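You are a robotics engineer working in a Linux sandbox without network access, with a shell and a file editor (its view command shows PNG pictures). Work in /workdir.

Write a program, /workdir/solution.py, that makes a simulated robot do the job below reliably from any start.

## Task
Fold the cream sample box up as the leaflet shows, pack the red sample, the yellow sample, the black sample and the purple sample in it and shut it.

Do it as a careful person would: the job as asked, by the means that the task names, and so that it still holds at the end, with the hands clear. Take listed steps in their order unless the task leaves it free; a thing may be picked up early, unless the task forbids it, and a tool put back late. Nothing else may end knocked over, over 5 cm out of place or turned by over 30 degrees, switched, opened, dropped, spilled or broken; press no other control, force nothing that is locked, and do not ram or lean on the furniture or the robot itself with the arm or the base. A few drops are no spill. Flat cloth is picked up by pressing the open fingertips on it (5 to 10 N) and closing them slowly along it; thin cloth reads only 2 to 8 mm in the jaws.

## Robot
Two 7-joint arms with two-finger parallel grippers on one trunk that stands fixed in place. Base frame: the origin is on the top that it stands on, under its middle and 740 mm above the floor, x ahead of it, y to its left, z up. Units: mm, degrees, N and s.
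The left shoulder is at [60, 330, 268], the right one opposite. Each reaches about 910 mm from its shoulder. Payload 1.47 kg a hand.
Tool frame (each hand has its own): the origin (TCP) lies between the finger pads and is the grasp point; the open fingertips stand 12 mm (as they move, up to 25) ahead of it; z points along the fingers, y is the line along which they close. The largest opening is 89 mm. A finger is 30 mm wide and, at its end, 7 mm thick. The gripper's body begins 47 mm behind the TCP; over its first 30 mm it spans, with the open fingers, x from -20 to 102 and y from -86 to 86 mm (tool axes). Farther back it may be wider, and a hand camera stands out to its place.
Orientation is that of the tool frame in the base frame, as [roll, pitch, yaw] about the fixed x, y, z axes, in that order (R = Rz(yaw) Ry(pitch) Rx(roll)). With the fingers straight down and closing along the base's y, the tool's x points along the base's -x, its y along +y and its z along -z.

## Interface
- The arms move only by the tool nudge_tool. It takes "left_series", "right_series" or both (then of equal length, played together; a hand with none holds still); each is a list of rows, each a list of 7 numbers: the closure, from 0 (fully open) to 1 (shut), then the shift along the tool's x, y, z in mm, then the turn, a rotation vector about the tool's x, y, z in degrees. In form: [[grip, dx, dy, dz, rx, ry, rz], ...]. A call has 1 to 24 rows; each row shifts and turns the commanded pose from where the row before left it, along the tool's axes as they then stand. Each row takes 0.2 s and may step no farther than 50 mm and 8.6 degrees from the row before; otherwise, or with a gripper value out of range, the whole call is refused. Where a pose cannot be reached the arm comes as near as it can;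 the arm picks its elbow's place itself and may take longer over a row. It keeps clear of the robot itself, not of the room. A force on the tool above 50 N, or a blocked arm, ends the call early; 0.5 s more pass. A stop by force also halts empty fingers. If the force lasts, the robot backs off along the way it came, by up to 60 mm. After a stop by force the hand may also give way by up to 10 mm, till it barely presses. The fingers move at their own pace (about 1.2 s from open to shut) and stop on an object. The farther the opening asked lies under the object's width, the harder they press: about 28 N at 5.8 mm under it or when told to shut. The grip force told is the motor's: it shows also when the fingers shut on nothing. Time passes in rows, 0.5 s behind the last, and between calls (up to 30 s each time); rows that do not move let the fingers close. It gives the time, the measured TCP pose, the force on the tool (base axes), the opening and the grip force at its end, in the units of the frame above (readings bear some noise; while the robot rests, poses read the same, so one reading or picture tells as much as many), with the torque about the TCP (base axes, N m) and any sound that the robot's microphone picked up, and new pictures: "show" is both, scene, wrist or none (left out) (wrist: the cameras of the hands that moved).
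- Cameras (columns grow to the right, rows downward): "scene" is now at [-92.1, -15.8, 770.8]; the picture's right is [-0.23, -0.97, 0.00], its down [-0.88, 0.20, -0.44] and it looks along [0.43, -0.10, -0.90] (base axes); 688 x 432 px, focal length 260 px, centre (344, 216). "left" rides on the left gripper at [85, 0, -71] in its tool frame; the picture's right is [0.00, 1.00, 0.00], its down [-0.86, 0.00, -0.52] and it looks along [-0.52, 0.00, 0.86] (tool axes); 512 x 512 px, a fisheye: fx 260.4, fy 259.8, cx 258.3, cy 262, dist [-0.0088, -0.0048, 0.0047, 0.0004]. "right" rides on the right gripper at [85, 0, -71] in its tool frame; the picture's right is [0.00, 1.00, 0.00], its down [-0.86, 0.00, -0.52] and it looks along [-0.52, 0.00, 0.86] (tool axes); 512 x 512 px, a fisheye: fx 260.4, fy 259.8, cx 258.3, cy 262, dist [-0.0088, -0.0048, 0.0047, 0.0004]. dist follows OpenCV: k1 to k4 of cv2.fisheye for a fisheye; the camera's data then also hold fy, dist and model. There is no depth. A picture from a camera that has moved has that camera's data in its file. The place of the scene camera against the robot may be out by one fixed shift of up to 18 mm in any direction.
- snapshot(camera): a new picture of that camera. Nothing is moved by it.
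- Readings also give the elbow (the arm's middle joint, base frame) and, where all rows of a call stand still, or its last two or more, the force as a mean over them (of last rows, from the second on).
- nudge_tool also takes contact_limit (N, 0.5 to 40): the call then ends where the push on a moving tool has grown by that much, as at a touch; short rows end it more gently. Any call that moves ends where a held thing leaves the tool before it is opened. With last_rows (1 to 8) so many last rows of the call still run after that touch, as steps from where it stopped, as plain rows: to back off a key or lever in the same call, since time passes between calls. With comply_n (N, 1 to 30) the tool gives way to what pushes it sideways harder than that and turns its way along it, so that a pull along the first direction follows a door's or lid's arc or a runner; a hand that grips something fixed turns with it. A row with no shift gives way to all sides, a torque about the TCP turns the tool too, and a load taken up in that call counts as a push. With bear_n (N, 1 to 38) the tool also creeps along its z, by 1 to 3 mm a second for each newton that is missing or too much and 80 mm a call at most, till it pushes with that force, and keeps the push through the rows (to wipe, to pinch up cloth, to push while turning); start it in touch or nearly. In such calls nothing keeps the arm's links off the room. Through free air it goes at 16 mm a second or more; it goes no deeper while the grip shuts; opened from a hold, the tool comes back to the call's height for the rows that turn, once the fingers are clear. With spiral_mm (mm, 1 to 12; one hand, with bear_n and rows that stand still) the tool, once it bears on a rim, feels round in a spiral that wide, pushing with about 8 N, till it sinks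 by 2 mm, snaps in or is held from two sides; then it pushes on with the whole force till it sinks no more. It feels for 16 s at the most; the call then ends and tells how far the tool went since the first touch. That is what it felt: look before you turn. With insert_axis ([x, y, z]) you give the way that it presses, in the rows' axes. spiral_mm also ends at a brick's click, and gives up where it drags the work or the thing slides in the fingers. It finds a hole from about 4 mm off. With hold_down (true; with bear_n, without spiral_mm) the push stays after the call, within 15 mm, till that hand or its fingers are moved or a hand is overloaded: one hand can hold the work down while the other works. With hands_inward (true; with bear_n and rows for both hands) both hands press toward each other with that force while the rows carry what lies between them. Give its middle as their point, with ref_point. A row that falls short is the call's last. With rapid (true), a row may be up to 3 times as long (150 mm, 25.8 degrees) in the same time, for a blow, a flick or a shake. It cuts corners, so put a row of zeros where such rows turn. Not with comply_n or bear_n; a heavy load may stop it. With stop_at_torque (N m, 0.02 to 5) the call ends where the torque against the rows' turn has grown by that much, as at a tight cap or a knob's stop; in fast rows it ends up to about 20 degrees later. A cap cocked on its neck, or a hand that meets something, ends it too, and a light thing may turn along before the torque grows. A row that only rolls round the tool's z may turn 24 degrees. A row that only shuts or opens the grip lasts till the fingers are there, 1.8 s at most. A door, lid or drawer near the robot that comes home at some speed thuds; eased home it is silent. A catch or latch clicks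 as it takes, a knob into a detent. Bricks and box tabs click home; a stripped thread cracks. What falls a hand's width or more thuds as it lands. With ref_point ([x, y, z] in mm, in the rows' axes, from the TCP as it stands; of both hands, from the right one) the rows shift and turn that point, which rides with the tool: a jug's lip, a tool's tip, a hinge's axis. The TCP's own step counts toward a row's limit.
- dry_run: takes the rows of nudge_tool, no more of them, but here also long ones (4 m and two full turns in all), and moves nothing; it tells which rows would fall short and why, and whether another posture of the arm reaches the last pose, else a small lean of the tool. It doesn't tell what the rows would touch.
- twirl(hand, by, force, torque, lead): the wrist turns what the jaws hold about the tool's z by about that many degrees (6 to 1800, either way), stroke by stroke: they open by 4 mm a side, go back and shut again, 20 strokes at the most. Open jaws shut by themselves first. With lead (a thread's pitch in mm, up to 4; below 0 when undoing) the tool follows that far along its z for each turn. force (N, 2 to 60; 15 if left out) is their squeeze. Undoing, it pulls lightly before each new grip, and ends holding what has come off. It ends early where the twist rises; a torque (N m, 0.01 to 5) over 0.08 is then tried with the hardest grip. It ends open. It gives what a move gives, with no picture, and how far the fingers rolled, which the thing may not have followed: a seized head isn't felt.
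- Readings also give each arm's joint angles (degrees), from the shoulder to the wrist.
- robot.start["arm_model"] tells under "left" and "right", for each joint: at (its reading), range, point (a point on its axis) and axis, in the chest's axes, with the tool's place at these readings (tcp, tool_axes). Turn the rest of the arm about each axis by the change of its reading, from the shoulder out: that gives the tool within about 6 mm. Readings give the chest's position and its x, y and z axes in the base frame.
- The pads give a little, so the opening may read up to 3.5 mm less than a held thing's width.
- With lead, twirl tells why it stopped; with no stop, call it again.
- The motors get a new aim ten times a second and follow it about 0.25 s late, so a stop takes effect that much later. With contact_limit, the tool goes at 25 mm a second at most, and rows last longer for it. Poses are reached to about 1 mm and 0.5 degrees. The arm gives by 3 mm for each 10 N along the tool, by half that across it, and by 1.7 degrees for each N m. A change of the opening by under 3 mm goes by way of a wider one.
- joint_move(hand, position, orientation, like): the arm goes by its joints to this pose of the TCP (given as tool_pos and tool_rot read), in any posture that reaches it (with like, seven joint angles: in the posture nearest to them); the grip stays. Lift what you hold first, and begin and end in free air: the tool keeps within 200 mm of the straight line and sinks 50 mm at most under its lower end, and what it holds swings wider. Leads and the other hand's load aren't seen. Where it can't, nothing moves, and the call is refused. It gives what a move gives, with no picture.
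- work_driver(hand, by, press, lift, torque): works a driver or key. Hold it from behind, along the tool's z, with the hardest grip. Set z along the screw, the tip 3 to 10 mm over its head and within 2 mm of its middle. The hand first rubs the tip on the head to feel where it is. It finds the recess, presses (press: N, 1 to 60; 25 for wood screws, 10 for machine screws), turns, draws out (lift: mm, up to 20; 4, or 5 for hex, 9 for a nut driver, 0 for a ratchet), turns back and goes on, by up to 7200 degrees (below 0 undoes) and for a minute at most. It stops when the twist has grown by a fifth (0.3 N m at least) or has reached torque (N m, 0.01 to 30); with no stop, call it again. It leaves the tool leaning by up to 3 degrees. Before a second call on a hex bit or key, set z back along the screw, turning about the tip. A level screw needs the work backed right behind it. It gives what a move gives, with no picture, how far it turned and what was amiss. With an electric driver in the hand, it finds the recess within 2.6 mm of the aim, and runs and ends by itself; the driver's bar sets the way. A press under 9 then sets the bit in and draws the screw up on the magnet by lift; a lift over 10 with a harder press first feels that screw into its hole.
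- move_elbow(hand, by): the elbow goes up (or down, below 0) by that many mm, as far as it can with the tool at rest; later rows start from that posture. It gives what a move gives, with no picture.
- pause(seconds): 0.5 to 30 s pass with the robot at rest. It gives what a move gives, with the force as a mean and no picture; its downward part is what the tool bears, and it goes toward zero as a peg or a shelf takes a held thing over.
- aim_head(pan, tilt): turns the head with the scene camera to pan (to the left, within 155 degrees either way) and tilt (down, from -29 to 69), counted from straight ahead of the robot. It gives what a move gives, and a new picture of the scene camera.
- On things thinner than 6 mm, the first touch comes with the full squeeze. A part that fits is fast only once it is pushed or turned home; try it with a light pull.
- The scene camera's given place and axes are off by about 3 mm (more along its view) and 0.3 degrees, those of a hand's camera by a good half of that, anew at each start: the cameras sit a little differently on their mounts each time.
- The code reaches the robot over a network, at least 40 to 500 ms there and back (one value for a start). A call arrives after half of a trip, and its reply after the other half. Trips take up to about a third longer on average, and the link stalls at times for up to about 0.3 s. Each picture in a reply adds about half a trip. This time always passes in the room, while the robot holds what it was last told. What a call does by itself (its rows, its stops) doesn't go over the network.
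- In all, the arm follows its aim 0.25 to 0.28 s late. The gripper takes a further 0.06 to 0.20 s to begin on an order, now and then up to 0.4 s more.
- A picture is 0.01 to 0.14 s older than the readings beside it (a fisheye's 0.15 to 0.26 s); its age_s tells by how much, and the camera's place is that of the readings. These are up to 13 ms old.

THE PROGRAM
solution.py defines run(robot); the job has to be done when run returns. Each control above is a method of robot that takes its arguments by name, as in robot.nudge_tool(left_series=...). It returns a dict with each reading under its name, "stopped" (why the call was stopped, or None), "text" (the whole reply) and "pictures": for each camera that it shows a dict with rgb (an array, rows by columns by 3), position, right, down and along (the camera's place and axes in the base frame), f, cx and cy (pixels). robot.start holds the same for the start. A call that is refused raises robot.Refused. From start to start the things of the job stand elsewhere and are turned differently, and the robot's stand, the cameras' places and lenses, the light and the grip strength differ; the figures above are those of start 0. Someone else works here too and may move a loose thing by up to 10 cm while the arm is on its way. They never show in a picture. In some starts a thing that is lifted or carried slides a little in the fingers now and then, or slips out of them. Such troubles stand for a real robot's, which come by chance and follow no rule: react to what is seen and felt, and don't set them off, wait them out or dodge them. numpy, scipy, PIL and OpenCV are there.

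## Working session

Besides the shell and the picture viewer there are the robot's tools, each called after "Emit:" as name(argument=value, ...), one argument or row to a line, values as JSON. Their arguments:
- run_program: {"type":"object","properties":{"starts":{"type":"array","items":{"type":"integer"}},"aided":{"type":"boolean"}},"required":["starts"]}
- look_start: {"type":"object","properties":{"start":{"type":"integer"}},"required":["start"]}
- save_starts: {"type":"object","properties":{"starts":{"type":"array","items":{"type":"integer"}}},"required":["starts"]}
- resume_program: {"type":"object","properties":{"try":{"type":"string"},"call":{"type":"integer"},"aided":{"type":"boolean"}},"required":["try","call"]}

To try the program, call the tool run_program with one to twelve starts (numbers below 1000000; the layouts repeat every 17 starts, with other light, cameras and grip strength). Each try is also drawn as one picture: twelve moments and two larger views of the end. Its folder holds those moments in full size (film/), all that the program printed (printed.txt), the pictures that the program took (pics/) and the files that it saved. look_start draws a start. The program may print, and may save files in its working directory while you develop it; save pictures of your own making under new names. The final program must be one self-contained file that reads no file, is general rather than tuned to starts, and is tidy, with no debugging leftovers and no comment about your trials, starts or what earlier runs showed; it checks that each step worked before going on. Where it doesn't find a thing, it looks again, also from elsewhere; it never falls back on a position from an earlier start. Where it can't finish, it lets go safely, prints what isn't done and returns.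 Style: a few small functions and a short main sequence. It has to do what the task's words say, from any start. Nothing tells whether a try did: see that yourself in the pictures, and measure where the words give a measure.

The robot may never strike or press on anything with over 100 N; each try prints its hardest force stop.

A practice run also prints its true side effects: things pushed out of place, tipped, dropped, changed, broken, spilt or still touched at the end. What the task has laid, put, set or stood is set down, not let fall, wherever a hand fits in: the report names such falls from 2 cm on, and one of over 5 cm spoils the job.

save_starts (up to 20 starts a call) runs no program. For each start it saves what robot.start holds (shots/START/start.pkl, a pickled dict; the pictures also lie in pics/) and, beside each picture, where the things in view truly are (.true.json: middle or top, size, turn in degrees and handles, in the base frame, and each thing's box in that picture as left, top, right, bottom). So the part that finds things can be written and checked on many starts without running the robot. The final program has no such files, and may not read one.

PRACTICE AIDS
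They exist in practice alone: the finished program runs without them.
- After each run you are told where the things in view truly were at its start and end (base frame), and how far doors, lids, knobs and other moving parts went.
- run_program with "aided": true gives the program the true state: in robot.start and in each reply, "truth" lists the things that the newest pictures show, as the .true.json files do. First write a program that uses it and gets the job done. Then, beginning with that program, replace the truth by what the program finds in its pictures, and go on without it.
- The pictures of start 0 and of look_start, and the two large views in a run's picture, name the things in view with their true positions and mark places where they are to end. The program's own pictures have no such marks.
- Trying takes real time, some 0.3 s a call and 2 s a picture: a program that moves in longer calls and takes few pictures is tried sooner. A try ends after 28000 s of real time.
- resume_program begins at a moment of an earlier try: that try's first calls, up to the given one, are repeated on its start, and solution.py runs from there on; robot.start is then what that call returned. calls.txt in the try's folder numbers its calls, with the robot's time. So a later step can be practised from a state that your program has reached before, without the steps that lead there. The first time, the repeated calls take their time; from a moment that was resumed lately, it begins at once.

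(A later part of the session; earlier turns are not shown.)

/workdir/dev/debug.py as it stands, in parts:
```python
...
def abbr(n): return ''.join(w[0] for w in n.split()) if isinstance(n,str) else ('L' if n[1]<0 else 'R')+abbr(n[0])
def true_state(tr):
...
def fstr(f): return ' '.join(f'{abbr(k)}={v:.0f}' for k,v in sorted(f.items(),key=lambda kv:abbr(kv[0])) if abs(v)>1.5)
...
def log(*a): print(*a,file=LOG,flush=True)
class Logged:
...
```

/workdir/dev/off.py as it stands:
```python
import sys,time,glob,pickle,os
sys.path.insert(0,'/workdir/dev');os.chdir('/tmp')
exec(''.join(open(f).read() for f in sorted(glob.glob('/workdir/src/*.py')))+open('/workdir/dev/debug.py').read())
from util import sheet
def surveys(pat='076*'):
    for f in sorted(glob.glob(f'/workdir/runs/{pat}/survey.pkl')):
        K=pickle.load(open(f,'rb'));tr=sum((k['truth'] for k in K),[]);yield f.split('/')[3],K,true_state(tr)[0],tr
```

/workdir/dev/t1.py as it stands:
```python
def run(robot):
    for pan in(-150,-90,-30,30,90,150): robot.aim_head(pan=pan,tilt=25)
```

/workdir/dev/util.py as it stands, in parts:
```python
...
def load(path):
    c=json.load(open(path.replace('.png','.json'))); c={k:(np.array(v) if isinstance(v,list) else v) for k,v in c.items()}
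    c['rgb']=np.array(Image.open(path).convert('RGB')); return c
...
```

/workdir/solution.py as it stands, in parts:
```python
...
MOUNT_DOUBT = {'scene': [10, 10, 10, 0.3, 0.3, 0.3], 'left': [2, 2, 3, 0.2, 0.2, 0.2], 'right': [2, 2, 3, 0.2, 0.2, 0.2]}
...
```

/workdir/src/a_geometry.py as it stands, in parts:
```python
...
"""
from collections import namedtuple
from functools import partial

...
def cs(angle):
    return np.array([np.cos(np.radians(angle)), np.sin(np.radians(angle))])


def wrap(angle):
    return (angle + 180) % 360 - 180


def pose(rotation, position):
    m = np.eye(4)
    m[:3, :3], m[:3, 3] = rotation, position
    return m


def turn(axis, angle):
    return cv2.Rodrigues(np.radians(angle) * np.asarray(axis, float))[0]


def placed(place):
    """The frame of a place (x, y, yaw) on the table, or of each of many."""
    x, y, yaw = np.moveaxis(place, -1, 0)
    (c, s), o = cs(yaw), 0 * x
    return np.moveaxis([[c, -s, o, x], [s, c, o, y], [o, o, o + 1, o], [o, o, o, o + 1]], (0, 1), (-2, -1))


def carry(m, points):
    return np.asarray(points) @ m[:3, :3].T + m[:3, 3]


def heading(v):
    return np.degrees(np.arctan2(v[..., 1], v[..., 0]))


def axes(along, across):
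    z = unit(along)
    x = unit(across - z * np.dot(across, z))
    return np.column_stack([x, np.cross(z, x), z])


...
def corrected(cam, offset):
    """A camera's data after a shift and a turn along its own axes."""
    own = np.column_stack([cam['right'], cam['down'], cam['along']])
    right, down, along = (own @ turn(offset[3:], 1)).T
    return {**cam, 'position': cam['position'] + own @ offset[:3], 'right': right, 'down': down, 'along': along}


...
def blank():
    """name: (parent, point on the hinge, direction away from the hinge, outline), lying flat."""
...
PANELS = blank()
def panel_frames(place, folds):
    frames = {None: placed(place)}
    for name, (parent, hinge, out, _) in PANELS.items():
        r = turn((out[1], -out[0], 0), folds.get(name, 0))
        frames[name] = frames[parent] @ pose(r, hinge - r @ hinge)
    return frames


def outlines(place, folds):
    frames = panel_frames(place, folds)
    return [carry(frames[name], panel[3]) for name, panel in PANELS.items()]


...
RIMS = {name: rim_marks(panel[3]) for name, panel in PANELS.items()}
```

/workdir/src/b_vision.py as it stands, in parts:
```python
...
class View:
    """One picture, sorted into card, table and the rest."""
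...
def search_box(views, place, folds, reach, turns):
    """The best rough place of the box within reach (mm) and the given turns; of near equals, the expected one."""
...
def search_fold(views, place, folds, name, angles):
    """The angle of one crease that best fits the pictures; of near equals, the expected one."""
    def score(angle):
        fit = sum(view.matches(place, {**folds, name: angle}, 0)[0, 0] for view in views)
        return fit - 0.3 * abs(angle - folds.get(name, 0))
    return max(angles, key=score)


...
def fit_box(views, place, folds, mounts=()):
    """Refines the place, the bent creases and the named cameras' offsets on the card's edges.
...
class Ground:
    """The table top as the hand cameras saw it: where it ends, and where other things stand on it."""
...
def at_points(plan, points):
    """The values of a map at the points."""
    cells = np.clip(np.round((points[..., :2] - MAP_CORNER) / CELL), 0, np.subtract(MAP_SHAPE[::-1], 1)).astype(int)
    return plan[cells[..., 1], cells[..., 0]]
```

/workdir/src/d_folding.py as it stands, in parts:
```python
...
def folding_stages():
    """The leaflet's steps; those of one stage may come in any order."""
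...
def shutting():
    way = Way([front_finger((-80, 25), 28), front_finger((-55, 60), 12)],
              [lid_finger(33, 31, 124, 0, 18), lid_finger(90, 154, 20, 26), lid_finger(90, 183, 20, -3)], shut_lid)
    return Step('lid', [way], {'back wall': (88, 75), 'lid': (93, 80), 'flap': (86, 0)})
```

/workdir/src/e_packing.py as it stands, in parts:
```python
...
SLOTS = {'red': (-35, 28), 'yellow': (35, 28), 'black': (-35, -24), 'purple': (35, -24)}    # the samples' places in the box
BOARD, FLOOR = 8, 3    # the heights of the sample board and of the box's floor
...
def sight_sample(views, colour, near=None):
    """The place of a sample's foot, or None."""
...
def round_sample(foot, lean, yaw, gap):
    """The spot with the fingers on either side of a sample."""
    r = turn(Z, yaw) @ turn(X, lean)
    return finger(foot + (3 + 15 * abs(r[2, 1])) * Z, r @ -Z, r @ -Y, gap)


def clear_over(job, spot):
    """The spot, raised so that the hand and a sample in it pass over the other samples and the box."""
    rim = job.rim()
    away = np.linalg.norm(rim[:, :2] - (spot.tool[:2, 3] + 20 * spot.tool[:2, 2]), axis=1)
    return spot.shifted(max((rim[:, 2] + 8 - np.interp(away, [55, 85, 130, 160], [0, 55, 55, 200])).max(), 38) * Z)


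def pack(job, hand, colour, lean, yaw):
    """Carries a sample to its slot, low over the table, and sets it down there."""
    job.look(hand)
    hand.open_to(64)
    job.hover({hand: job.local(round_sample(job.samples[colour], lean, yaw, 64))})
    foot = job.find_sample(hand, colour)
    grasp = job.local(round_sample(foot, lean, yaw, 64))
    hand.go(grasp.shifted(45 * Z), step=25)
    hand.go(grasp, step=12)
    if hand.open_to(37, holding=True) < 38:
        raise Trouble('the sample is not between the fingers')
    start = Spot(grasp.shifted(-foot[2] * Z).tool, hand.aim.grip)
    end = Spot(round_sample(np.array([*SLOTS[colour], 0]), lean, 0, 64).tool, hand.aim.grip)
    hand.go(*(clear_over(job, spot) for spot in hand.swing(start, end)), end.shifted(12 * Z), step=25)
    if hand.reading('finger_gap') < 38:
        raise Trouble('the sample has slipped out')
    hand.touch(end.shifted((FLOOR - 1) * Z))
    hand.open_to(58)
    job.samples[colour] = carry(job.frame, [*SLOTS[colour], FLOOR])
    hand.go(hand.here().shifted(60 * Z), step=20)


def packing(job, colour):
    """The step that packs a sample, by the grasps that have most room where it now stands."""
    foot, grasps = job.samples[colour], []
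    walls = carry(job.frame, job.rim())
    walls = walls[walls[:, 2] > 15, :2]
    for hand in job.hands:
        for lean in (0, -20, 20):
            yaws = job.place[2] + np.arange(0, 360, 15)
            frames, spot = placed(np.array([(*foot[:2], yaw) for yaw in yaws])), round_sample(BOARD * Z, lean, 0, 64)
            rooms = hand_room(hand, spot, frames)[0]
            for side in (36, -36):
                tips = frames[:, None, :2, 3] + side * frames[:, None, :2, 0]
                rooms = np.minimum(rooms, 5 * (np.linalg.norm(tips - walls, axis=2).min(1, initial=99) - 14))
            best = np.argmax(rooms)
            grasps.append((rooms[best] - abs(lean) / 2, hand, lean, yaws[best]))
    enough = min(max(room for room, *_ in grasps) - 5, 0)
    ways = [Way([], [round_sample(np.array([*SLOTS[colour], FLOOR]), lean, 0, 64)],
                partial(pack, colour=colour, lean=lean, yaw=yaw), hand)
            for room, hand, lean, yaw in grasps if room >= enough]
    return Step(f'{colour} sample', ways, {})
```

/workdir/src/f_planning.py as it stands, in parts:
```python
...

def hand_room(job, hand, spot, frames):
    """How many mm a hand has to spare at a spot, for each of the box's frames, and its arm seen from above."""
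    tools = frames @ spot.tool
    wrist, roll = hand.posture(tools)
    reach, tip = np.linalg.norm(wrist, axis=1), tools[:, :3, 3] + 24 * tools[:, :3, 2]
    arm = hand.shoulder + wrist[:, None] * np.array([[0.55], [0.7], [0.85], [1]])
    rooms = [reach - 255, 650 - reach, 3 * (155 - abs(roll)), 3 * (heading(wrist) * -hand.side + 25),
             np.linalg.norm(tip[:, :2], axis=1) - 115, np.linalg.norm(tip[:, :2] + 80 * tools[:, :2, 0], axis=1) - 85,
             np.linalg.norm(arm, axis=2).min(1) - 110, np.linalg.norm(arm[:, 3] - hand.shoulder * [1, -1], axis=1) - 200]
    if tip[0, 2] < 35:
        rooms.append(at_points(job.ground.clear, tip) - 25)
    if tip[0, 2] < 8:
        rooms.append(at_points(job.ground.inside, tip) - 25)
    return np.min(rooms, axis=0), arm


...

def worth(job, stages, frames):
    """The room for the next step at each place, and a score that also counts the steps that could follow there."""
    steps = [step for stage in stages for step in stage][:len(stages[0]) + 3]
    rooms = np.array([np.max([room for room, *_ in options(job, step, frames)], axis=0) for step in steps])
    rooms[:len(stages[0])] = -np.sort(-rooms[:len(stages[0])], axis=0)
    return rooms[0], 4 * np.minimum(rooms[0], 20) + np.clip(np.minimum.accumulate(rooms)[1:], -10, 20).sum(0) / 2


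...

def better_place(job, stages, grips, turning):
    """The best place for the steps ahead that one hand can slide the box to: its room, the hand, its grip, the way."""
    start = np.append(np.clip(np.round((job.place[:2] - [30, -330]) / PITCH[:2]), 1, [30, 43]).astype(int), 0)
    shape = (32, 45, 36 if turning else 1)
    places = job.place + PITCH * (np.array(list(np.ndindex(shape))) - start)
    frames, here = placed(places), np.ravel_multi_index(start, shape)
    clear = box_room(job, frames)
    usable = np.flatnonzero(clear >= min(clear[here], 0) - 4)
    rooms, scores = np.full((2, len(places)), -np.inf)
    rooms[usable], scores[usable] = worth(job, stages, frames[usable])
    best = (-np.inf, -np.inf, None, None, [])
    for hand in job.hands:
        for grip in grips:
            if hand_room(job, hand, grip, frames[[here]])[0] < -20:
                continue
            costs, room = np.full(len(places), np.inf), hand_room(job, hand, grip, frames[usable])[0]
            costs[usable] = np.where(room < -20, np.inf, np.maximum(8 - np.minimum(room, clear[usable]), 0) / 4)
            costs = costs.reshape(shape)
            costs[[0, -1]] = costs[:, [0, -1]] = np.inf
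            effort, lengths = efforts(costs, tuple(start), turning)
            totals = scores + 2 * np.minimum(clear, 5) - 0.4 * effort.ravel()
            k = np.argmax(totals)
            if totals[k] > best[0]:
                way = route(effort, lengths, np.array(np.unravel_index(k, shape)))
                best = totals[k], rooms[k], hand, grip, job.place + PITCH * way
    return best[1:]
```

```bash
cd /workdir; cat > src/c_hands.py <<'E'


# ---------------------------------------------------------------- the hands

WRIST = 250    # how far behind the TCP the wrist's middle lies


class Trouble(Exception):
    """Something went otherwise than it should."""


class Spot(namedtuple('Spot', 'tool grip')):
    """A pose of the tool with a closure of the fingers."""

    def shifted(self, by):
        return Spot(pose(self.tool[:3, :3], self.tool[:3, 3] + by), self.grip)

    def at_height(self, z):
        return self.shifted((z - self.tool[2, 3]) * Z)

    def within(self, frame):
        return Spot(frame @ self.tool, self.grip)

    def row_to(self, other):
        spin = Rotation.from_matrix(self.tool[:3, :3].T @ other.tool[:3, :3]).as_rotvec(degrees=True)
        return np.array([other.grip, *(other.tool - self.tool)[:3, 3] @ self.tool[:3, :3], *spin])

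    def spread(self, path, step):
        """The path from here, as spots that are one row apart."""
        spots = []
        for a, b in zip([self, *path], path):
            row = a.row_to(b)
            count = int(max(np.linalg.norm(row[1:4]) / step, np.linalg.norm(row[4:]) / 8) - 1e-3) + 1
            spots += [Spot(a.tool @ pose(turn(row[4:], share), share * row[1:4]), np.interp(share, [0, 1], [a.grip, b.grip]))
                      for share in np.arange(1, count + 1) / count]
        return spots


def splay(gap):
    return np.arcsin((gap / 2 - 8) / 55)


def closure(gap):
    return float(np.clip((40.15 - np.degrees(splay(gap))) / 48.7, 0, 1)) if gap > 0 else 1.0


def finger(point, along=-Z, camera=Y, gap=0, touch=(0, 0)):
    """The spot that brings the fingers' end to a point; touch is the place across that end."""
    r = axes(along, np.asarray(camera, float))
    return Spot(pose(r, point - r @ [*touch, 55 * np.cos(splay(gap)) - 30]), closure(gap))


class Hand:
    def __init__(self, arms, name, side):
        self.arms, self.name, self.side = arms, name, side
        self.shoulder = np.add(arms.reply['arm_model'][name]['point'][0], arms.reply['chest position'])[:2]
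        self.aim, self.holding = Spot(self.tool(), 0.0), False

    def reading(self, what):
        return np.array(self.arms.reply[f'{self.name}_{what}'])

    def tool(self):
        rotation = Rotation.from_euler('xyz', self.reading('tool_rot'), degrees=True).as_matrix()
        return pose(rotation, self.reading('tool_pos'))

    def here(self):
        return self.arms.local(Spot(self.tool(), self.aim.grip))

    def force(self):
        return self.reading('force') @ self.arms.frame[:3, :3]

    def posture(self, tools):
        """For poses of the tool: the wrist as seen from the shoulder, and the camera's roll from that line."""
        wrist = tools[..., :2, 3] - WRIST * tools[..., :2, 2] - self.shoulder
        return wrist, wrap(heading(tools[..., :2, 0]) - heading(wrist))

    def rows(self, spots):
        rows = [a.row_to(b).tolist() for a, b in zip([self.aim, *spots], spots)]
        self.aim = spots[-1]
        return {self.name + '_series': rows}

    def go(self, *path, **options):
        self.arms.move({self: path}, **options)

    def touch(self, spot):
        """Goes slowly toward a spot, till it is there or meets something."""
        with suppress(Trouble):
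            self.go(spot, step=2, contact_limit=4)

    def open_to(self, gap, holding=False):
        self.holding = holding
        self.arms.call('nudge_tool', **self.rows([Spot(self.aim.tool, closure(gap))]))
        return self.reading('finger_gap')

    def swing(self, start, end):
        """Spots between two that lean alike, in an arc round the shoulder and with the wrist within its range."""
        tools = self.arms.frame @ [start.tool, end.tool]
        wrists, rolls = self.posture(tools)
        sweep, reaches = wrap(np.diff(heading(wrists))[0]), np.linalg.norm(wrists, axis=1)
        for share in np.linspace(0, 1, 25):
            r = turn(Z, share * (sweep + rolls[1] - rolls[0])) @ tools[0, :3, :3]
            wrist = np.interp(share, [0, 1], reaches) * cs(heading(wrists[0]) + share * sweep)
            yield self.arms.local(Spot(pose(r, [*self.shoulder + wrist + WRIST * r[:2, 2], start.tool[2, 3]]), start.grip))

    def jump(self, spot):
        """Goes by the joints, into the posture with the wrist untwisted and the elbow up and clear of the walls."""
        tool = spot.within(self.arms.frame).tool
        wrist, roll = self.posture(tool)
        inward = -self.side * float(heading(wrist))
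        swivel = float(np.clip(inward + 20, 0, 55) * np.interp(np.linalg.norm(wrist), [400, 520], [1, 0]))
        self.arms.call('joint_move', hand=self.name, position=tool[:3, 3].tolist(),
                       orientation=Rotation.from_matrix(tool[:3, :3]).as_euler('xyz', degrees=True).tolist(),
                       like=[inward - swivel, -10, swivel, 140, 0, 55, self.side * float(roll)])
        self.aim = Spot(self.tool(), self.aim.grip)
        if spot.grip != self.aim.grip:
            self.arms.call('nudge_tool', **self.rows([Spot(self.aim.tool, spot.grip)]))

    def park(self):
        home = finger((*self.shoulder + [400, 0], 300), camera=X).tool
        if np.linalg.norm((home - self.tool())[:3, 3]) > 20:
            self.jump(self.arms.local(Spot(home, self.aim.grip)))


class Arms:
    """Both hands. Spots are given in the frame of the box's place."""

    def __init__(self, robot):
        self.robot, self.reply, self.place, self.clicked = robot, robot.start, np.array([250.0, 0, 0]), False
        self.hands = (Hand(self, 'left', 1), Hand(self, 'right', -1))

    @property
    def frame(self):
        return placed(self.place)

    def local(self, spot):
        return spot.within(np.linalg.inv(self.frame))

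    def call(self, control, **arguments):
        try:
            self.reply = getattr(self.robot, control)(**arguments)
        except self.robot.Refused as refusal:
            raise Trouble(refusal) from None
        self.clicked |= bool(re.search('heard.*click', self.reply['text']))
        if self.reply['stopped']:
            for hand in self.hands:
                hand.aim = Spot(hand.tool(), hand.aim.grip)
            raise Trouble(self.reply['stopped'])

    def move(self, paths, step=40, **options):
        """Takes hands along their paths. Card that slides from between open fingers stops the robot, but not the move."""
        ahead = {hand: [spot.within(self.frame) for spot in path] for hand, path in paths.items()}
        still = {hand: [self.local(hand.aim)] for hand in self.hands if hand not in paths}
        while any(ahead.values()):
            ahead = {hand: hand.aim.spread(path, step) for hand, path in ahead.items()}
            count, series = min(24, max(map(len, ahead.values()))), {}
            for hand, spots in ahead.items():
                series |= hand.rows((spots + (spots[-1:] or [hand.aim]) * count)[:count])
            try:
                self.call('nudge_tool', **series, **options)
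            except Trouble as stop:
                slid = re.search(r'row (\d+).*left the tool', str(stop))
                if not slid or any(hand.holding for hand in paths):
                    raise
                count = int(slid[1]) - 1
                self.move(still, step=2)
            ahead = {hand: spots[count:] for hand, spots in ahead.items()}
        for hand in paths:
            if 'bear_n' in options or np.linalg.norm(hand.force()) < 2:
                hand.aim = Spot(hand.tool(), hand.aim.grip)

    def wait(self, seconds):
        self.call('pause', seconds=seconds)

    def jump(self, spots):
        """Brings each hand to its spot, whichever is free to go first; a hand with none goes out of the way."""
        for hand in self.hands:
            if hand not in spots:
                hand.park()
        first, *others = sorted(spots, key=lambda h: h.side * (h.tool() - spots[h].within(self.frame).tool)[1, 3])
        try:
            first.jump(spots[first])
        except Trouble:
            for hand in others:
                hand.park()
            first.jump(spots[first])
        for hand in others:
            hand.jump(spots[hand])
E
python3 - <<'E'
s=open('src/a_geometry.py').read()
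s=s.replace("from collections import namedtuple\n","import re\nfrom collections import Counter, namedtuple\nfrom contextlib import suppress\n")
open('src/a_geometry.py','w').write(s)
s=open('src/f_planning.py').read()
a=s.index('def hand_room');b=s.index('def worth')
s=s[:a]+'''def hand_room(hand, spot, frames, ground=None):
    """How many mm a hand has to spare at a spot, for each of the box's frames, and its arm seen from above."""
    tools = frames @ spot.tool
    wrist, roll = hand.posture(tools)
    reach, tip = np.linalg.norm(wrist, axis=1), tools[:, :3, 3] + 24 * tools[:, :3, 2]
    arm = hand.shoulder + wrist[:, None] * np.array([[0.55], [0.7], [0.85], [1]])
    rooms = [reach - 255, 650 - reach, 3 * (155 - abs(roll)),
             np.linalg.norm(tip[:, :2], axis=1) - 115, np.linalg.norm(tip[:, :2] + 80 * tools[:, :2, 0], axis=1) - 85,
             np.linalg.norm(arm, axis=2).min(1) - 110, np.linalg.norm(arm[:, 3] - hand.shoulder * [1, -1], axis=1) - 180]
    if ground:
        rooms.append(3 * (heading(wrist) * -hand.side + 25))
        if tip[0, 2] < 35:
            rooms.append(at_points(ground.clear, tip) - 25)
        if tip[0, 2] < 8:
            rooms.append(at_points(ground.inside, tip) - 25)
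    return np.min(rooms, axis=0), arm


def options(job, step, frames):
    """Each way to do a step with each choice of hands, and the room that it has."""
    for way in step.ways:
        for holder, worker in (job.hands, job.hands[::-1]):
            if way.hand in (None, worker):
                held = [hand_room(holder, spot, frames, job.ground) for spot in way.holder]
                worked = [hand_room(worker, spot, frames, job.ground) for spot in way.worker]
                apart = [np.linalg.norm(a[:, None] - b[:, :, None], axis=3).min((1, 2)) - 120
                         for _, a in held for _, b in worked]
                first = {hand: spots[0] for hand, spots in ((holder, way.holder), (worker, way.worker)) if spots}
                yield np.min([room for room, _ in held + worked] + apart, axis=0), way, first


def box_room(job, frames):
    """How far the box keeps from other things, from the robot's feet and from falling off the table."""
    def laid(points):
        return frames[:, None, :2, 3] + np.einsum('nij,pj->npi', frames[:, :2, :2], points[:, :2])

    rim = job.rim()
    rooms = [at_points(job.ground.clear, laid(rim[rim[:, 2] < 35])).min(1) - 10,
             at_points(job.ground.inside, laid(np.array([[0, 0], [0, 70]]))).min(1) - 45]
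    if rim[:, 2].max() > 15:
        standing = laid(rim[rim[:, 2] > 15][::2])
        rooms += [np.linalg.norm(standing - (x, y), axis=2).min(1) - radius for x, y, radius in FEET]
    return np.min(rooms, axis=0)


'''+s[b:]
s=s.replace("hand_room(job, hand, grip, frames[[here]])[0]","hand_room(hand, grip, frames[[here]], job.ground)[0]").replace("hand_room(job, hand, grip, frames[usable])[0]","hand_room(hand, grip, frames[usable], job.ground)[0]")
s=s.replace('''def better_place(job, stages, grips, turning):
    """The best place for the steps ahead that one hand can slide the box to: its room, the hand, its grip, the way."""
''','''def sliding_grips(job):
    """The spots at which a hand can take the box along: on a standing side, or else pressing on the flat card."""
    cameras = [-Y] if job.folds.get('back wall') else [Y, -Y]
    sides = [finger((87 * s, 0, 22), camera=camera, gap=30)
             for s in (1, -1) for camera in cameras if job.folds.get(('side', s), 0) > 70]
    return sides or [finger((0, y, 3), camera=camera) for y in (0, 110) for camera in (X, -X)]


def better_place(job, stages):
    """The best place for the steps ahead that one hand can slide the box to: its room, the hand, its grip, the way."""
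    grips = sliding_grips(job)
    turning = grips[0].grip < 1
''')
s+='''

def slide_box(job, hand, grip, path):
    """Takes the box along a path of places. Flat card lags behind the fingers that press on it."""
    if not job.hover({hand: grip}):
        return
    path = ndimage.uniform_filter1d(np.vstack([job.place, path, path[-1]]), 3, axis=0, mode='nearest')[1:]
    spots = [job.local(grip.within(frame)) for frame in placed(path)]
    hand.go(grip.shifted(30 * Z))
    hand.go(grip, step=8)
    if grip.grip == 1:
        path, spots = path[:10], [grip.shifted(1.25 * (spot.tool - grip.tool)[:3, 3]) for spot in spots[:10]]
        hand.go(*spots, step=7, bear_n=10)
    elif hand.open_to(0, holding=True) > 0.5:
        hand.go(*(Spot(spot.shifted(1.5 * Z).tool, 1.0) for spot in spots), step=15)
    else:
        raise Trouble('the side is not between the fingers')
    job.place = path[-1]
    job.let_go()
    job.look(hand)
'''
open('src/f_planning.py','w').write(s)
s=open('src/e_packing.py').read()
a=s.index('def pack(');b=s.index('def packing(')
s=s[:a]+'''def pack(job, hand, colour, lean, yaw):
    """Carries a sample to its slot, low over the table, and sets it down there."""
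    def grasp():
        return job.local(round_sample(job.samples[colour], lean, yaw, 64))

    hand.jump(grasp().at_height(job.ceiling()))
    hand.go(clear_over(job, grasp()).shifted(30 * Z), step=25)
    if job.find_sample(hand, colour) > 25:
        return
    hand.go(grasp().shifted(30 * Z), step=20)
    hand.go(grasp(), step=10)
    if hand.open_to(37, holding=True) < 38:
        raise Trouble('the sample is not between the fingers')
    start = Spot(grasp().shifted(-job.samples[colour][2] * Z).tool, hand.aim.grip)
    end = Spot(round_sample(np.array([*SLOTS[colour], 0]), lean, 0, 64).tool, hand.aim.grip)
    hand.go(*(clear_over(job, spot) for spot in hand.swing(start, end)), step=25)
    job.look(hand)
    hand.go(clear_over(job, end), end.shifted(12 * Z), step=15)
    if hand.reading('finger_gap') < 38:
        raise Trouble('the sample has slipped out')
    hand.touch(end.shifted((FLOOR - 1) * Z))
    hand.open_to(58)
    job.samples[colour] = carry(job.frame, [*SLOTS[colour], FLOOR])
    hand.go(clear_over(job, hand.here()).shifted(30 * Z), step=20)
    job.find_sample(hand, colour)


def is_packed(job, colour):
    return np.linalg.norm(carry(job.frame, [*SLOTS[colour], 0])[:2] - job.samples[colour][:2]) < 12


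'''+s[b:]
open('src/e_packing.py','w').write(s)
E
cat > src/g_job.py <<'E'


# ---------------------------------------------------------------- the job

class Job(Arms):
    """What is known of the box, the samples and the table, and how it is found out."""

    def __init__(self, robot):
        super().__init__(robot)
        self.folds, self.samples, self.packed, self.offsets, self.tints, self.ground = {}, {}, set(), {}, {}, None

    def rim(self):
        """Points along the box's edges, as it is now folded."""
        frames = panel_frames(np.zeros(3), self.folds)
        return np.vstack([carry(frames[name], np.vstack([panel[3], RIMS[name][0][3::7]]))
                          for name, panel in PANELS.items() if name != 'base'])

    def ceiling(self):
        return max(self.rim()[:, 2].max() + 85, 135)

    def view(self, name):
        cam = self.robot.snapshot(camera=name)['pictures'][name]
        return View(name, corrected(cam, self.offsets.get(name, np.zeros(6))), self.tints.get(name))

    def tour(self, middle):
        """Pictures of the table around a point from both hands, and of what lies beside the arms."""
        for hand in self.hands:
            towards = heading(middle - hand.shoulder)
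            spots = [finger((*middle, self.ceiling() + up), camera=(*cs(towards + roll), 0), gap=87)
                     for roll, up in ((115 * hand.side, 75), (0, 15), (-115 * hand.side, 75))]
            spots.append(finger((430, 380 * hand.side, 310), (-0.2, 0.35 * hand.side, -1), (*cs(-30 * hand.side), 0), 87))
            for spot in spots:
                hand.jump(self.local(spot))
                yield self.view(hand.name)
            hand.park()

    def survey(self):
        """Finds the box, the samples and the free table, and trims the cameras on the flat blank."""
        for hand in self.hands:
            hand.park()
        scene = self.view('scene')
        self.place = search_box([scene], self.place, self.folds, 300, range(0, 360, 6))
        views = [scene, *self.tour(np.clip(self.place[:2], [260, -90], [400, 90]))]
        self.place = search_box(views, self.place, self.folds, 300, range(0, 360, 6))
        self.place, _, offsets, doubt = fit_box(views, self.place, self.folds, [] if self.offsets else list(MOUNT_DOUBT))
        if doubt > 3:
            raise Trouble('the box is not to be seen')
        if offsets:
            self.offsets = offsets
            self.tints = {name: np.median([v.table_tint for v in views if v.name == name], axis=0) for name in offsets}
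            views = [View(v.name, corrected(v.cam, offsets[v.name]), self.tints[v.name]) for v in views]
        self.ground = Ground(views[1:], outlines(self.place, self.folds))
        for colour in SLOTS.keys() - self.packed:
            self.samples[colour] = sight_sample(views, colour)
            if self.samples[colour] is None:
                raise Trouble(f'the {colour} sample is not to be seen')

    def locate(self, views):
        """Finds the box anew in these pictures, and tells how far it has moved."""
        rough = search_box(views, self.place, self.folds, 120, range(-32, 33, 4))
        place, _, _, doubt = fit_box(views, rough, self.folds)
        if doubt > 3:
            raise Lost('the box is not to be seen')
        moved, self.place = np.linalg.norm((place - self.place) * [1, 1, 2]), place
        return moved

    def look(self, *hands):
        return self.locate([self.view(hand.name) for hand in hands])

    def find_sample(self, hand, colour):
        """Finds a sample anew, and tells how far it has moved."""
        before = self.samples[colour]
        foot = sight_sample([self.view(hand.name)], colour, before)
        if foot is None:
            raise Lost(f'the {colour} sample is not where it was')
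        self.samples[colour] = foot
        return np.linalg.norm((foot - before)[:2])

    def measure(self, hands, rests):
        """Looks how far a step's creases stand now."""
        views = [self.view(hand.name) for hand in hands]
        self.folds |= {name: expected for name, (expected, _) in rests.items()}
        for _ in range(2):
            self.place = search_box(views, self.place, self.folds, 45, range(-16, 17, 4))
            for name, (expected, least) in rests.items():
                if least:
                    self.folds[name] = search_fold(views, self.place, self.folds, name, range(expected % 5, expected + 15, 5))
        self.locate(views)

    def hover(self, spots):
        """Brings hands above their spots, and tells whether the box is still there."""
        self.jump({hand: spot.at_height(self.ceiling()) for hand, spot in spots.items()})
        return self.look(*spots) < 20

    def let_go(self):
        """Sets down a sample that is held, frees the fingers and takes the hands up."""
        for hand in self.hands:
            gap = hand.reading('finger_gap')
            if hand.holding and gap > 30:
                hand.touch(hand.here().at_height(20))
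            if hand.holding or 0.5 < gap < 20:
                hand.open_to(gap + 22)
        self.move({hand: [hand.here().at_height(self.ceiling())]
                   for hand in self.hands if hand.tool()[2, 3] < self.ceiling() - 5}, step=25)


def remaining(job):
    """The stages that are not yet done."""
    stages = [*folding_stages(), *([packing(job, colour)] for colour in SLOTS if colour not in job.packed), [shutting()]]
    stages = [[step for step in stage
               if not step.rests or any(job.folds.get(name, 0) < least for name, (_, least) in step.rests.items())]
              for stage in stages]
    return [stage for stage in stages if stage]


def make_room(job, stages):
    """Slides the box till the hands have room for a step of the next stage; gives that step, its way and first spots."""
    for slides_left in range(5, -1, -1):
        room, way, first, step = max(((*option, step) for step in stages[0] for option in options(job, step, job.frame[None])),
                                     key=lambda choice: choice[0][0])
        if room[0] >= 0 or not slides_left:
            break
        better, hand, grip, path = better_place(job, stages)
        if better < room[0] + 5 or not len(path):
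            break
        slide_box(job, hand, grip, path)
    if room[0] < -45:
        raise Trouble(f'the hands have no room for the {step.title}')
    return step, way, first


def attempt(job, stages):
    """One try at the next step."""
    step, way, first = make_room(job, stages)
    if not job.hover(first):
        return
    try:
        way.act(job, *first)
    finally:
        job.let_go()
        if step.rests:
            job.measure(first, step.rests)


def run(robot):
    job, tries, lost = Job(robot), Counter(), True
    while True:
        try:
            if lost:
                job.survey()
            lost, stages = False, remaining(job)
            if not stages:
                break
            attempt(job, stages)
        except Trouble as trouble:
            lost |= isinstance(trouble, Lost)
E
```

```text
(no output)
```

```bash
cd /workdir; python3 - <<'E'
s=open('src/g_job.py').read()
s=s[:s.index('def run(robot):')]+'''def work(job):
    """Goes through the steps; one that goes wrong is tried again, after a new survey if something is lost."""
    tries, lost = Counter(), True
    while tries[len(job.to_do)] < 7:
        tries[len(job.to_do)] += 1
        try:
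            if lost:
                job.survey()
            lost, stages = False, remaining(job)
            job.to_do = [step.title for stage in stages for step in stage]
            if not stages:
                return
            attempt(job, stages)
        except Trouble as trouble:
            print('Setback:', trouble)
            lost |= isinstance(trouble, Lost)
            with suppress(Trouble):
                job.let_go()


def run(robot):
    job = Job(robot)
    work(job)
    with suppress(Trouble):
        for hand in job.hands:
            hand.park()
    print(f'Not done: {", ".join(job.to_do)}.' if job.to_do else 'The box is folded, packed and shut.')
'''
s=s.replace("self.ground = {}, {}, set(), {}, {}, None\n","self.ground = {}, {}, set(), {}, {}, None\n        self.to_do = ['finding the box and the samples', 'folding', 'packing', 'shutting']\n")
s=s.replace("            raise Trouble('the box is not to be seen')","            raise Lost('the box is not to be seen')").replace("raise Trouble(f'the {colour} sample is not to be seen')","raise Lost(f'the {colour} sample is not to be seen')")
open('src/g_job.py','w').write(s)
s=open('src/c_hands.py').read()
s=s.replace('''class Spot(''','''class Lost(Trouble):
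    """A thing is not where it should be."""


class Spot(''')
open('src/c_hands.py','w').write(s)
s=open('src/e_packing.py').read()
a=s.index('def is_packed');b=s.index('def packing(')
s=s[:a]+s[b:]
s=s.replace("step=20)\n    job.find_sample(hand, colour)\n","step=20)\n    if job.find_sample(hand, colour) < 12:\n        job.packed.add(colour)\n")
open('src/e_packing.py','w').write(s)
s=open('dev/debug.py').read()
s+='''
class Enough(Exception): pass
STATE=None;STOP=lambda job:False;KEEP=True;BRIEF=[];RB=None
def note(*a):
    t=' '.join(str(x) for x in a);log('=====',t);BRIEF.append(t)
def _hook():
    global attempt,make_room,slide_box,run,print
    init,locate,survey,find,view,att,mr,sb,run0=Job.__init__,Job.locate,Job.survey,Job.find_sample,Job.view,attempt,make_room,slide_box,run
    keys=('place','folds','samples','packed','offsets','tints','to_do')
    def init2(s,robot):
        if STATE: robot.start.setdefault('arm_model',STATE['arm_model'])
        init(s,robot);robot.job=s;s.skip=bool(STATE);s.views=[]
        if STATE:
            for k in keys:setattr(s,k,STATE[k])
            s.ground=Ground.__new__(Ground);s.ground.inside,s.ground.clear=(g.astype(float) for g in STATE['ground'])
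            for h,(t,g) in zip(s.hands,STATE['aims']):h.aim=Spot(t,g)
    def err(s):
        p,f=true_state(s.robot.truth)
        if p is None:return None
        e=carry(np.linalg.inv(placed(p)),[*s.place[:2],0]);e[2]=wrap(s.place[2]-p[2]);return e
    def view2(s,name):
        v=view(s,name);s.views.append(dict(name=name,pic=v.cam,tint=v.table_tint,truth=s.robot.truth,place=s.place.copy(),folds=dict(s.folds),n=s.robot.n))
        if KEEP:
            d=dict(s.views[-1]);d['pic']={k:x for k,x in v.cam.items() if k!='rgb'};d['png']=cv2.imencode('.png',v.cam['rgb'])[1]
            with open('views.pkl','ab') as f:pickle.dump(d,f)
        s.views=s.views[-3:];return v
    def locate2(s,views):
        m=locate(s,views);e=err(s);log('   LOOK',[v.name[0] for v in views],'moved',round(m,1),'err',e,'|',fstr(s.folds))
        if e is not None and np.linalg.norm(e)>4:note('ERR',e)
        return m
    def survey2(s):
        if s.skip:s.skip=False;return
        survey(s);note('survey',s.place.round(),'err',err(s));log(s.samples,s.offsets)
    def find2(s,hand,colour):
        m=find(s,hand,colour);t=[x for x in s.robot.truth or[] if x['name']==colour+' sample']
        log('   SAMPLE',colour,round(m,1),s.samples[colour],t and (t[0]['centre'],t[0]['tilt']));return m
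    def att2(job,stages):
        pickle.dump({**{k:getattr(job,k) for k in keys},'n':job.robot.n,'arm_model':job.robot.start['arm_model'],'aims':[tuple(h.aim) for h in job.hands],
            'ground':[np.clip(np.round(g),-120,120).astype(np.int8) for g in(job.ground.inside,job.ground.clear)]},open(f'state{job.robot.n}.pkl','wb'))
        if STOP(job):raise Enough
        job.cur=None;n=job.robot.n
        try:att(job,stages)
        finally:
            f=true_state(job.robot.truth)[1];c=job.cur
            if c:note(f'#{n} {c[0]}',*(f'{abbr(k)}={job.folds.get(k,0):.0f}/{f.get(k,-1):.0f}' for k in c[1].rests))
    def mr2(job,stages):
        step,way,first=mr(job,stages);room=max(r[0] for r,_,_ in options(job,step,job.frame[None]))
        job.cur=(f"{list(first)[-1].name[0]}{room:.0f} {'' if step.rests else step.title}",step);log('===== BEGIN',step.title,list(step.rests),job.cur[0],job.place);return step,way,first
    def sb2(job,hand,grip,path):
        log('===== SLIDE',hand.name,grip.tool[:3,3],grip.tool[:3,0],path[-1]);sb(job,hand,grip,path);note('slide',hand.name[0],path[-1].round().astype(int),(job.place-path[-1]).round().astype(int))
    pr=print
    def print2(*a,**k):
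        if k:return pr(*a,**k)
        note(*(str(x)[:110] for x in a))
    def run2(robot):
        robot=Logged(robot,STATE['n'] if STATE else 0)
        try:run0(robot)
        except Enough:pass
        except Exception:
            import traceback;note(traceback.format_exc()[-600:])
        note(f't={robot.time} real={time.time()-robot.t0:.0f}',fstr(true_state(robot.truth)[1]));open('brief.txt','w').write('\\n'.join(BRIEF)+'\\n');pr(BRIEF[-1])
    Job.__init__,Job.locate,Job.survey,Job.find_sample,Job.view,attempt,make_room,slide_box,run,print=init2,locate2,survey2,find2,view2,att2,mr2,sb2,run2,print2
_hook()
'''
open('dev/debug.py','w').write(s)
s=open('dev/off.py').read()
open('dev/mk','w').write('''#!/bin/sh
# mk [state.pkl]
cd /workdir; cat src/*.py dev/debug.py dev/t1.py > solution.py
[ -n "$1" ] && python3 -c "
import sys,base64,zlib;print('import zlib;STATE=pickle.loads(zlib.decompress(base64.b64decode(%r)))'%base64.b64encode(zlib.compress(open(sys.argv[1],'rb').read(),9)))" $1 >> solution.py
python3 -m py_compile solution.py; wc -c solution.py; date
''')
open('dev/t1.py','w').write("STOP=lambda job:job.folds.get('front wall',0)>70 or job.robot.time>420\n")
E
cat > /tmp/p1.py <<'E'
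exec(open('/workdir/dev/off.py').read())
import builtins;print=builtins.print
class FakeRobot:
    start=pickle.load(open('/workdir/shots/0/start.pkl','rb'))
def plan(job):
    out=[]
    global slide_box
    def slide_box(job,hand,grip,path):
        job.place=path[:10 if grip.grip==1 else 999][-1];out.append(f'\n   MOVE {hand.name[0]} {len(path)} -> {job.place.round()}:')
    while stages:=remaining(job):
        try: step,way,first=make_room(job,stages)
        except Trouble as t: out.append(str(t));step=stages[0][0]
        else: out.append(f"{abbr(list(step.rests)[-1]) if step.rests else step.title[:3]}:{job.cur[0]}")
        job.folds.update({k:v[0] for k,v in step.rests.items()})
        if not step.rests: job.packed.add(step.title.split()[0])
    return out
if __name__=='__main__':
  for name,K,true,tr in surveys(sys.argv[1] if len(sys.argv)>1 else '076*'):
    job=Job(FakeRobot);job.place=true.copy();t=time.time()
    V=[View(k['name'],k['pic']) for k in K]
    job.ground=Ground([v for v in V if v.name!='scene'],outlines(true,{}))
    job.samples={c:sight_sample(V,c) for c in SLOTS}
    T={x['name']:x for x in tr}
    print([None if p is None else (p-T[c+' sample']['centre']).tolist() for c,p in job.samples.items()])
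    job.samples={c:np.array([*T[c+' sample']['centre'][:2],8]) for c in SLOTS}
    print(name,true.round(),*plan(job),round(time.time()-t))
E
time python3 /tmp/p1.py
```

```text
[[1.0, 3.0, -10.0], [-2.0, 0.0, -10.0], [1.0, 0.0, -10.0], [-2.0, -3.0, -10.0]]
076_start0 [ 185. -178. -161.] 
   MOVE l 10 -> [ 335.  -58. -161.]: Rs:r1  
   MOVE l 6 -> [ 245. -103. -221.]: Ls:r23  Lfe:r27  Rfe:l24  
   MOVE l 13 -> [290. -43. -91.]: iw:r22  Rbe:r51  Lbe:l20  
   MOVE l 10 -> [ 140. -178.  -31.]: Rw:r23  Lw:l13  f:l9  
   MOVE l 10 -> [ 290. -103.  -61.]: bw:l23  red:l89 red sample yel:l56 yellow sample bla:l28 black sample pur:l101 purple sample 
   MOVE l 6 -> [ 350. -103.   -1.]: f:l30  9
[[-1.0, 0.0, -10.0], [1.0, -1.0, -10.0], [1.0, 2.0, -10.0], [-1.0, 0.0, -10.0]]
076_start1 [ 193. -150.   78.] 
   MOVE l 11 -> [ 343. -240.   78.]: Rs:l8  Ls:r2  Lfe:r20  
   MOVE l 11 -> [328. -75. 168.]: Rfe:l20  iw:l23  Lbe:r77  
   MOVE l 4 -> [313. -75. 128.]: Rbe:l23  
   MOVE l 14 -> [163. -75. 268.]: Rw:r35  Lw:l29  
   MOVE l 4 -> [ 133. -120.  308.]: f:l9  
   MOVE l 11 -> [ 298. -120.  308.]: bw:l21  red:l59 red sample yel:l41 yellow sample bla:l128 black sample pur:l86 purple sample 
   MOVE l 5 -> [ 343. -135.  358.]: f:l20  10
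[[-3.0, 2.0, -10.0], [-3.0, -4.0, -10.0], [-1.0, 1.0, -10.0], [-1.0, 2.0, -10.0]]
076_start13 [196.   4.  85.] 
   MOVE l 9 -> [331. -26.  85.]: Ls:r42  Rs:l20  Lfe:r77  Rfe:l58  
   MOVE l 19 -> [286. -41. 275.]: iw:r20  Rbe:r69  Lbe:l24  
   MOVE l 10 -> [ 136. -176.  325.]: Rw:r23  Lw:l22  f:l9  
   MOVE l 10 -> [ 286. -116.  295.]: bw:l20  red:l89 red sample yel:l59 yellow sample bla:l131 black sample pur:l10 purple sample 
   MOVE l 6 -> [301. -71. 235.]: f:r21  8
[[18.0, 15.0, -10.0], [2.0, 0.0, -10.0], [-1.0, 5.0, -10.0], [-2.0, 2.0, -10.0]]
076_start14 [ 264. -173.  168.] 
   MOVE l 9 -> [219. -38. 168.]: Ls:r13  
   MOVE l 7 -> [324. -38. 158.]: Rs:l20  Lfe:l36  Rfe:l13  iw:l5  Lbe:r92  Rbe:r8  
   MOVE l 17 -> [ 144. -173.  328.]: Lw:l19  Rw:r17  f:l9  
   MOVE l 9 -> [279. -83. 298.]: bw:l22  red:r21 red sample yel:l65 yellow sample bla:l115 black sample pur:l113 purple sample 
   MOVE l 6 -> [354. -83. 358.]: f:l31  8
[None, [6.0, -3.0, -10.0], [4.0, -6.0, -10.0], [4.0, -3.0, -10.0]]
076_start2 [168. 163.  64.] 
   MOVE r 10 -> [198.  13.  64.]: Rs:l17  
   MOVE l 4 -> [258.  13.  94.]: Ls:r17  Rfe:l25  Lfe:r19  
   MOVE l 9 -> [258.  13.   4.]: iw:r17  Rbe:l51  
   MOVE l 14 -> [258.  -2. 144.]: Lbe:r30  
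   MOVE r 12 -> [138. 178. 214.]: Rw:r17  
   MOVE r 1 -> [138. 178. 204.]: f:r9  
   MOVE r 8 -> [243.  58. 154.]: 
   MOVE l 18 -> [ 123. -182.  324.]: Lw:l14  
   MOVE l 12 -> [198.  -2. 274.]: bw:l-0  red:l64 red sample yel:l15 yellow sample bla:l13 black sample pur:l24 purple sample 
   MOVE r 14 -> [258. 103. 134.]: f:r-6  16
[[2.0, -1.0, -10.0], [2.0, 1.0, -10.0], [3.0, 2.0, -10.0], [3.0, 1.0, -10.0]]
076_start9 [ 164. -156.   51.] 
   MOVE l 4 -> [ 104. -126.   51.]: the hands have no room for the side 
   MOVE l 6 -> [  44. -111.   -9.]: Ls:r-12  
   MOVE l 14 -> [ 239. -201.  111.]: Lfe:r28  
   MOVE l 38 -> [269. 219.  91.]: Rfe:l19  
   MOVE r 2 -> [254. 204. 111.]: 
   MOVE r 1 -> [269. 204. 101.]: iw:l-6  
   MOVE r 28 -> [ 239. -111.  161.]: Lbe:r23  
   MOVE r 25 -> [254. 189.  21.]: Rbe:l10  
   MOVE r 16 -> [134.  99. 181.]: Lw:l-12  
   MOVE r 5 -> [ 74. 159. 201.]: f:r-12  
   MOVE r 3 -> [119. 114. 191.]: Rw:r-18  
   MOVE l 1 -> [134.  99. 191.]: bw:r-20  red:r59 red sample yel:r9 yellow sample bla:r51 black sample 
   MOVE r 4 -> [134. 159. 221.]: pur:r20 purple sample 
   MOVE r 13 -> [314. 234. 311.]: f:l15  18
real	1m10.345s
user	1m10.912s
sys	0m6.724s
```

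```bash
cd /workdir; dev/mk
```

```text
62976 solution.py
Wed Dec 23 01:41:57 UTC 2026
```

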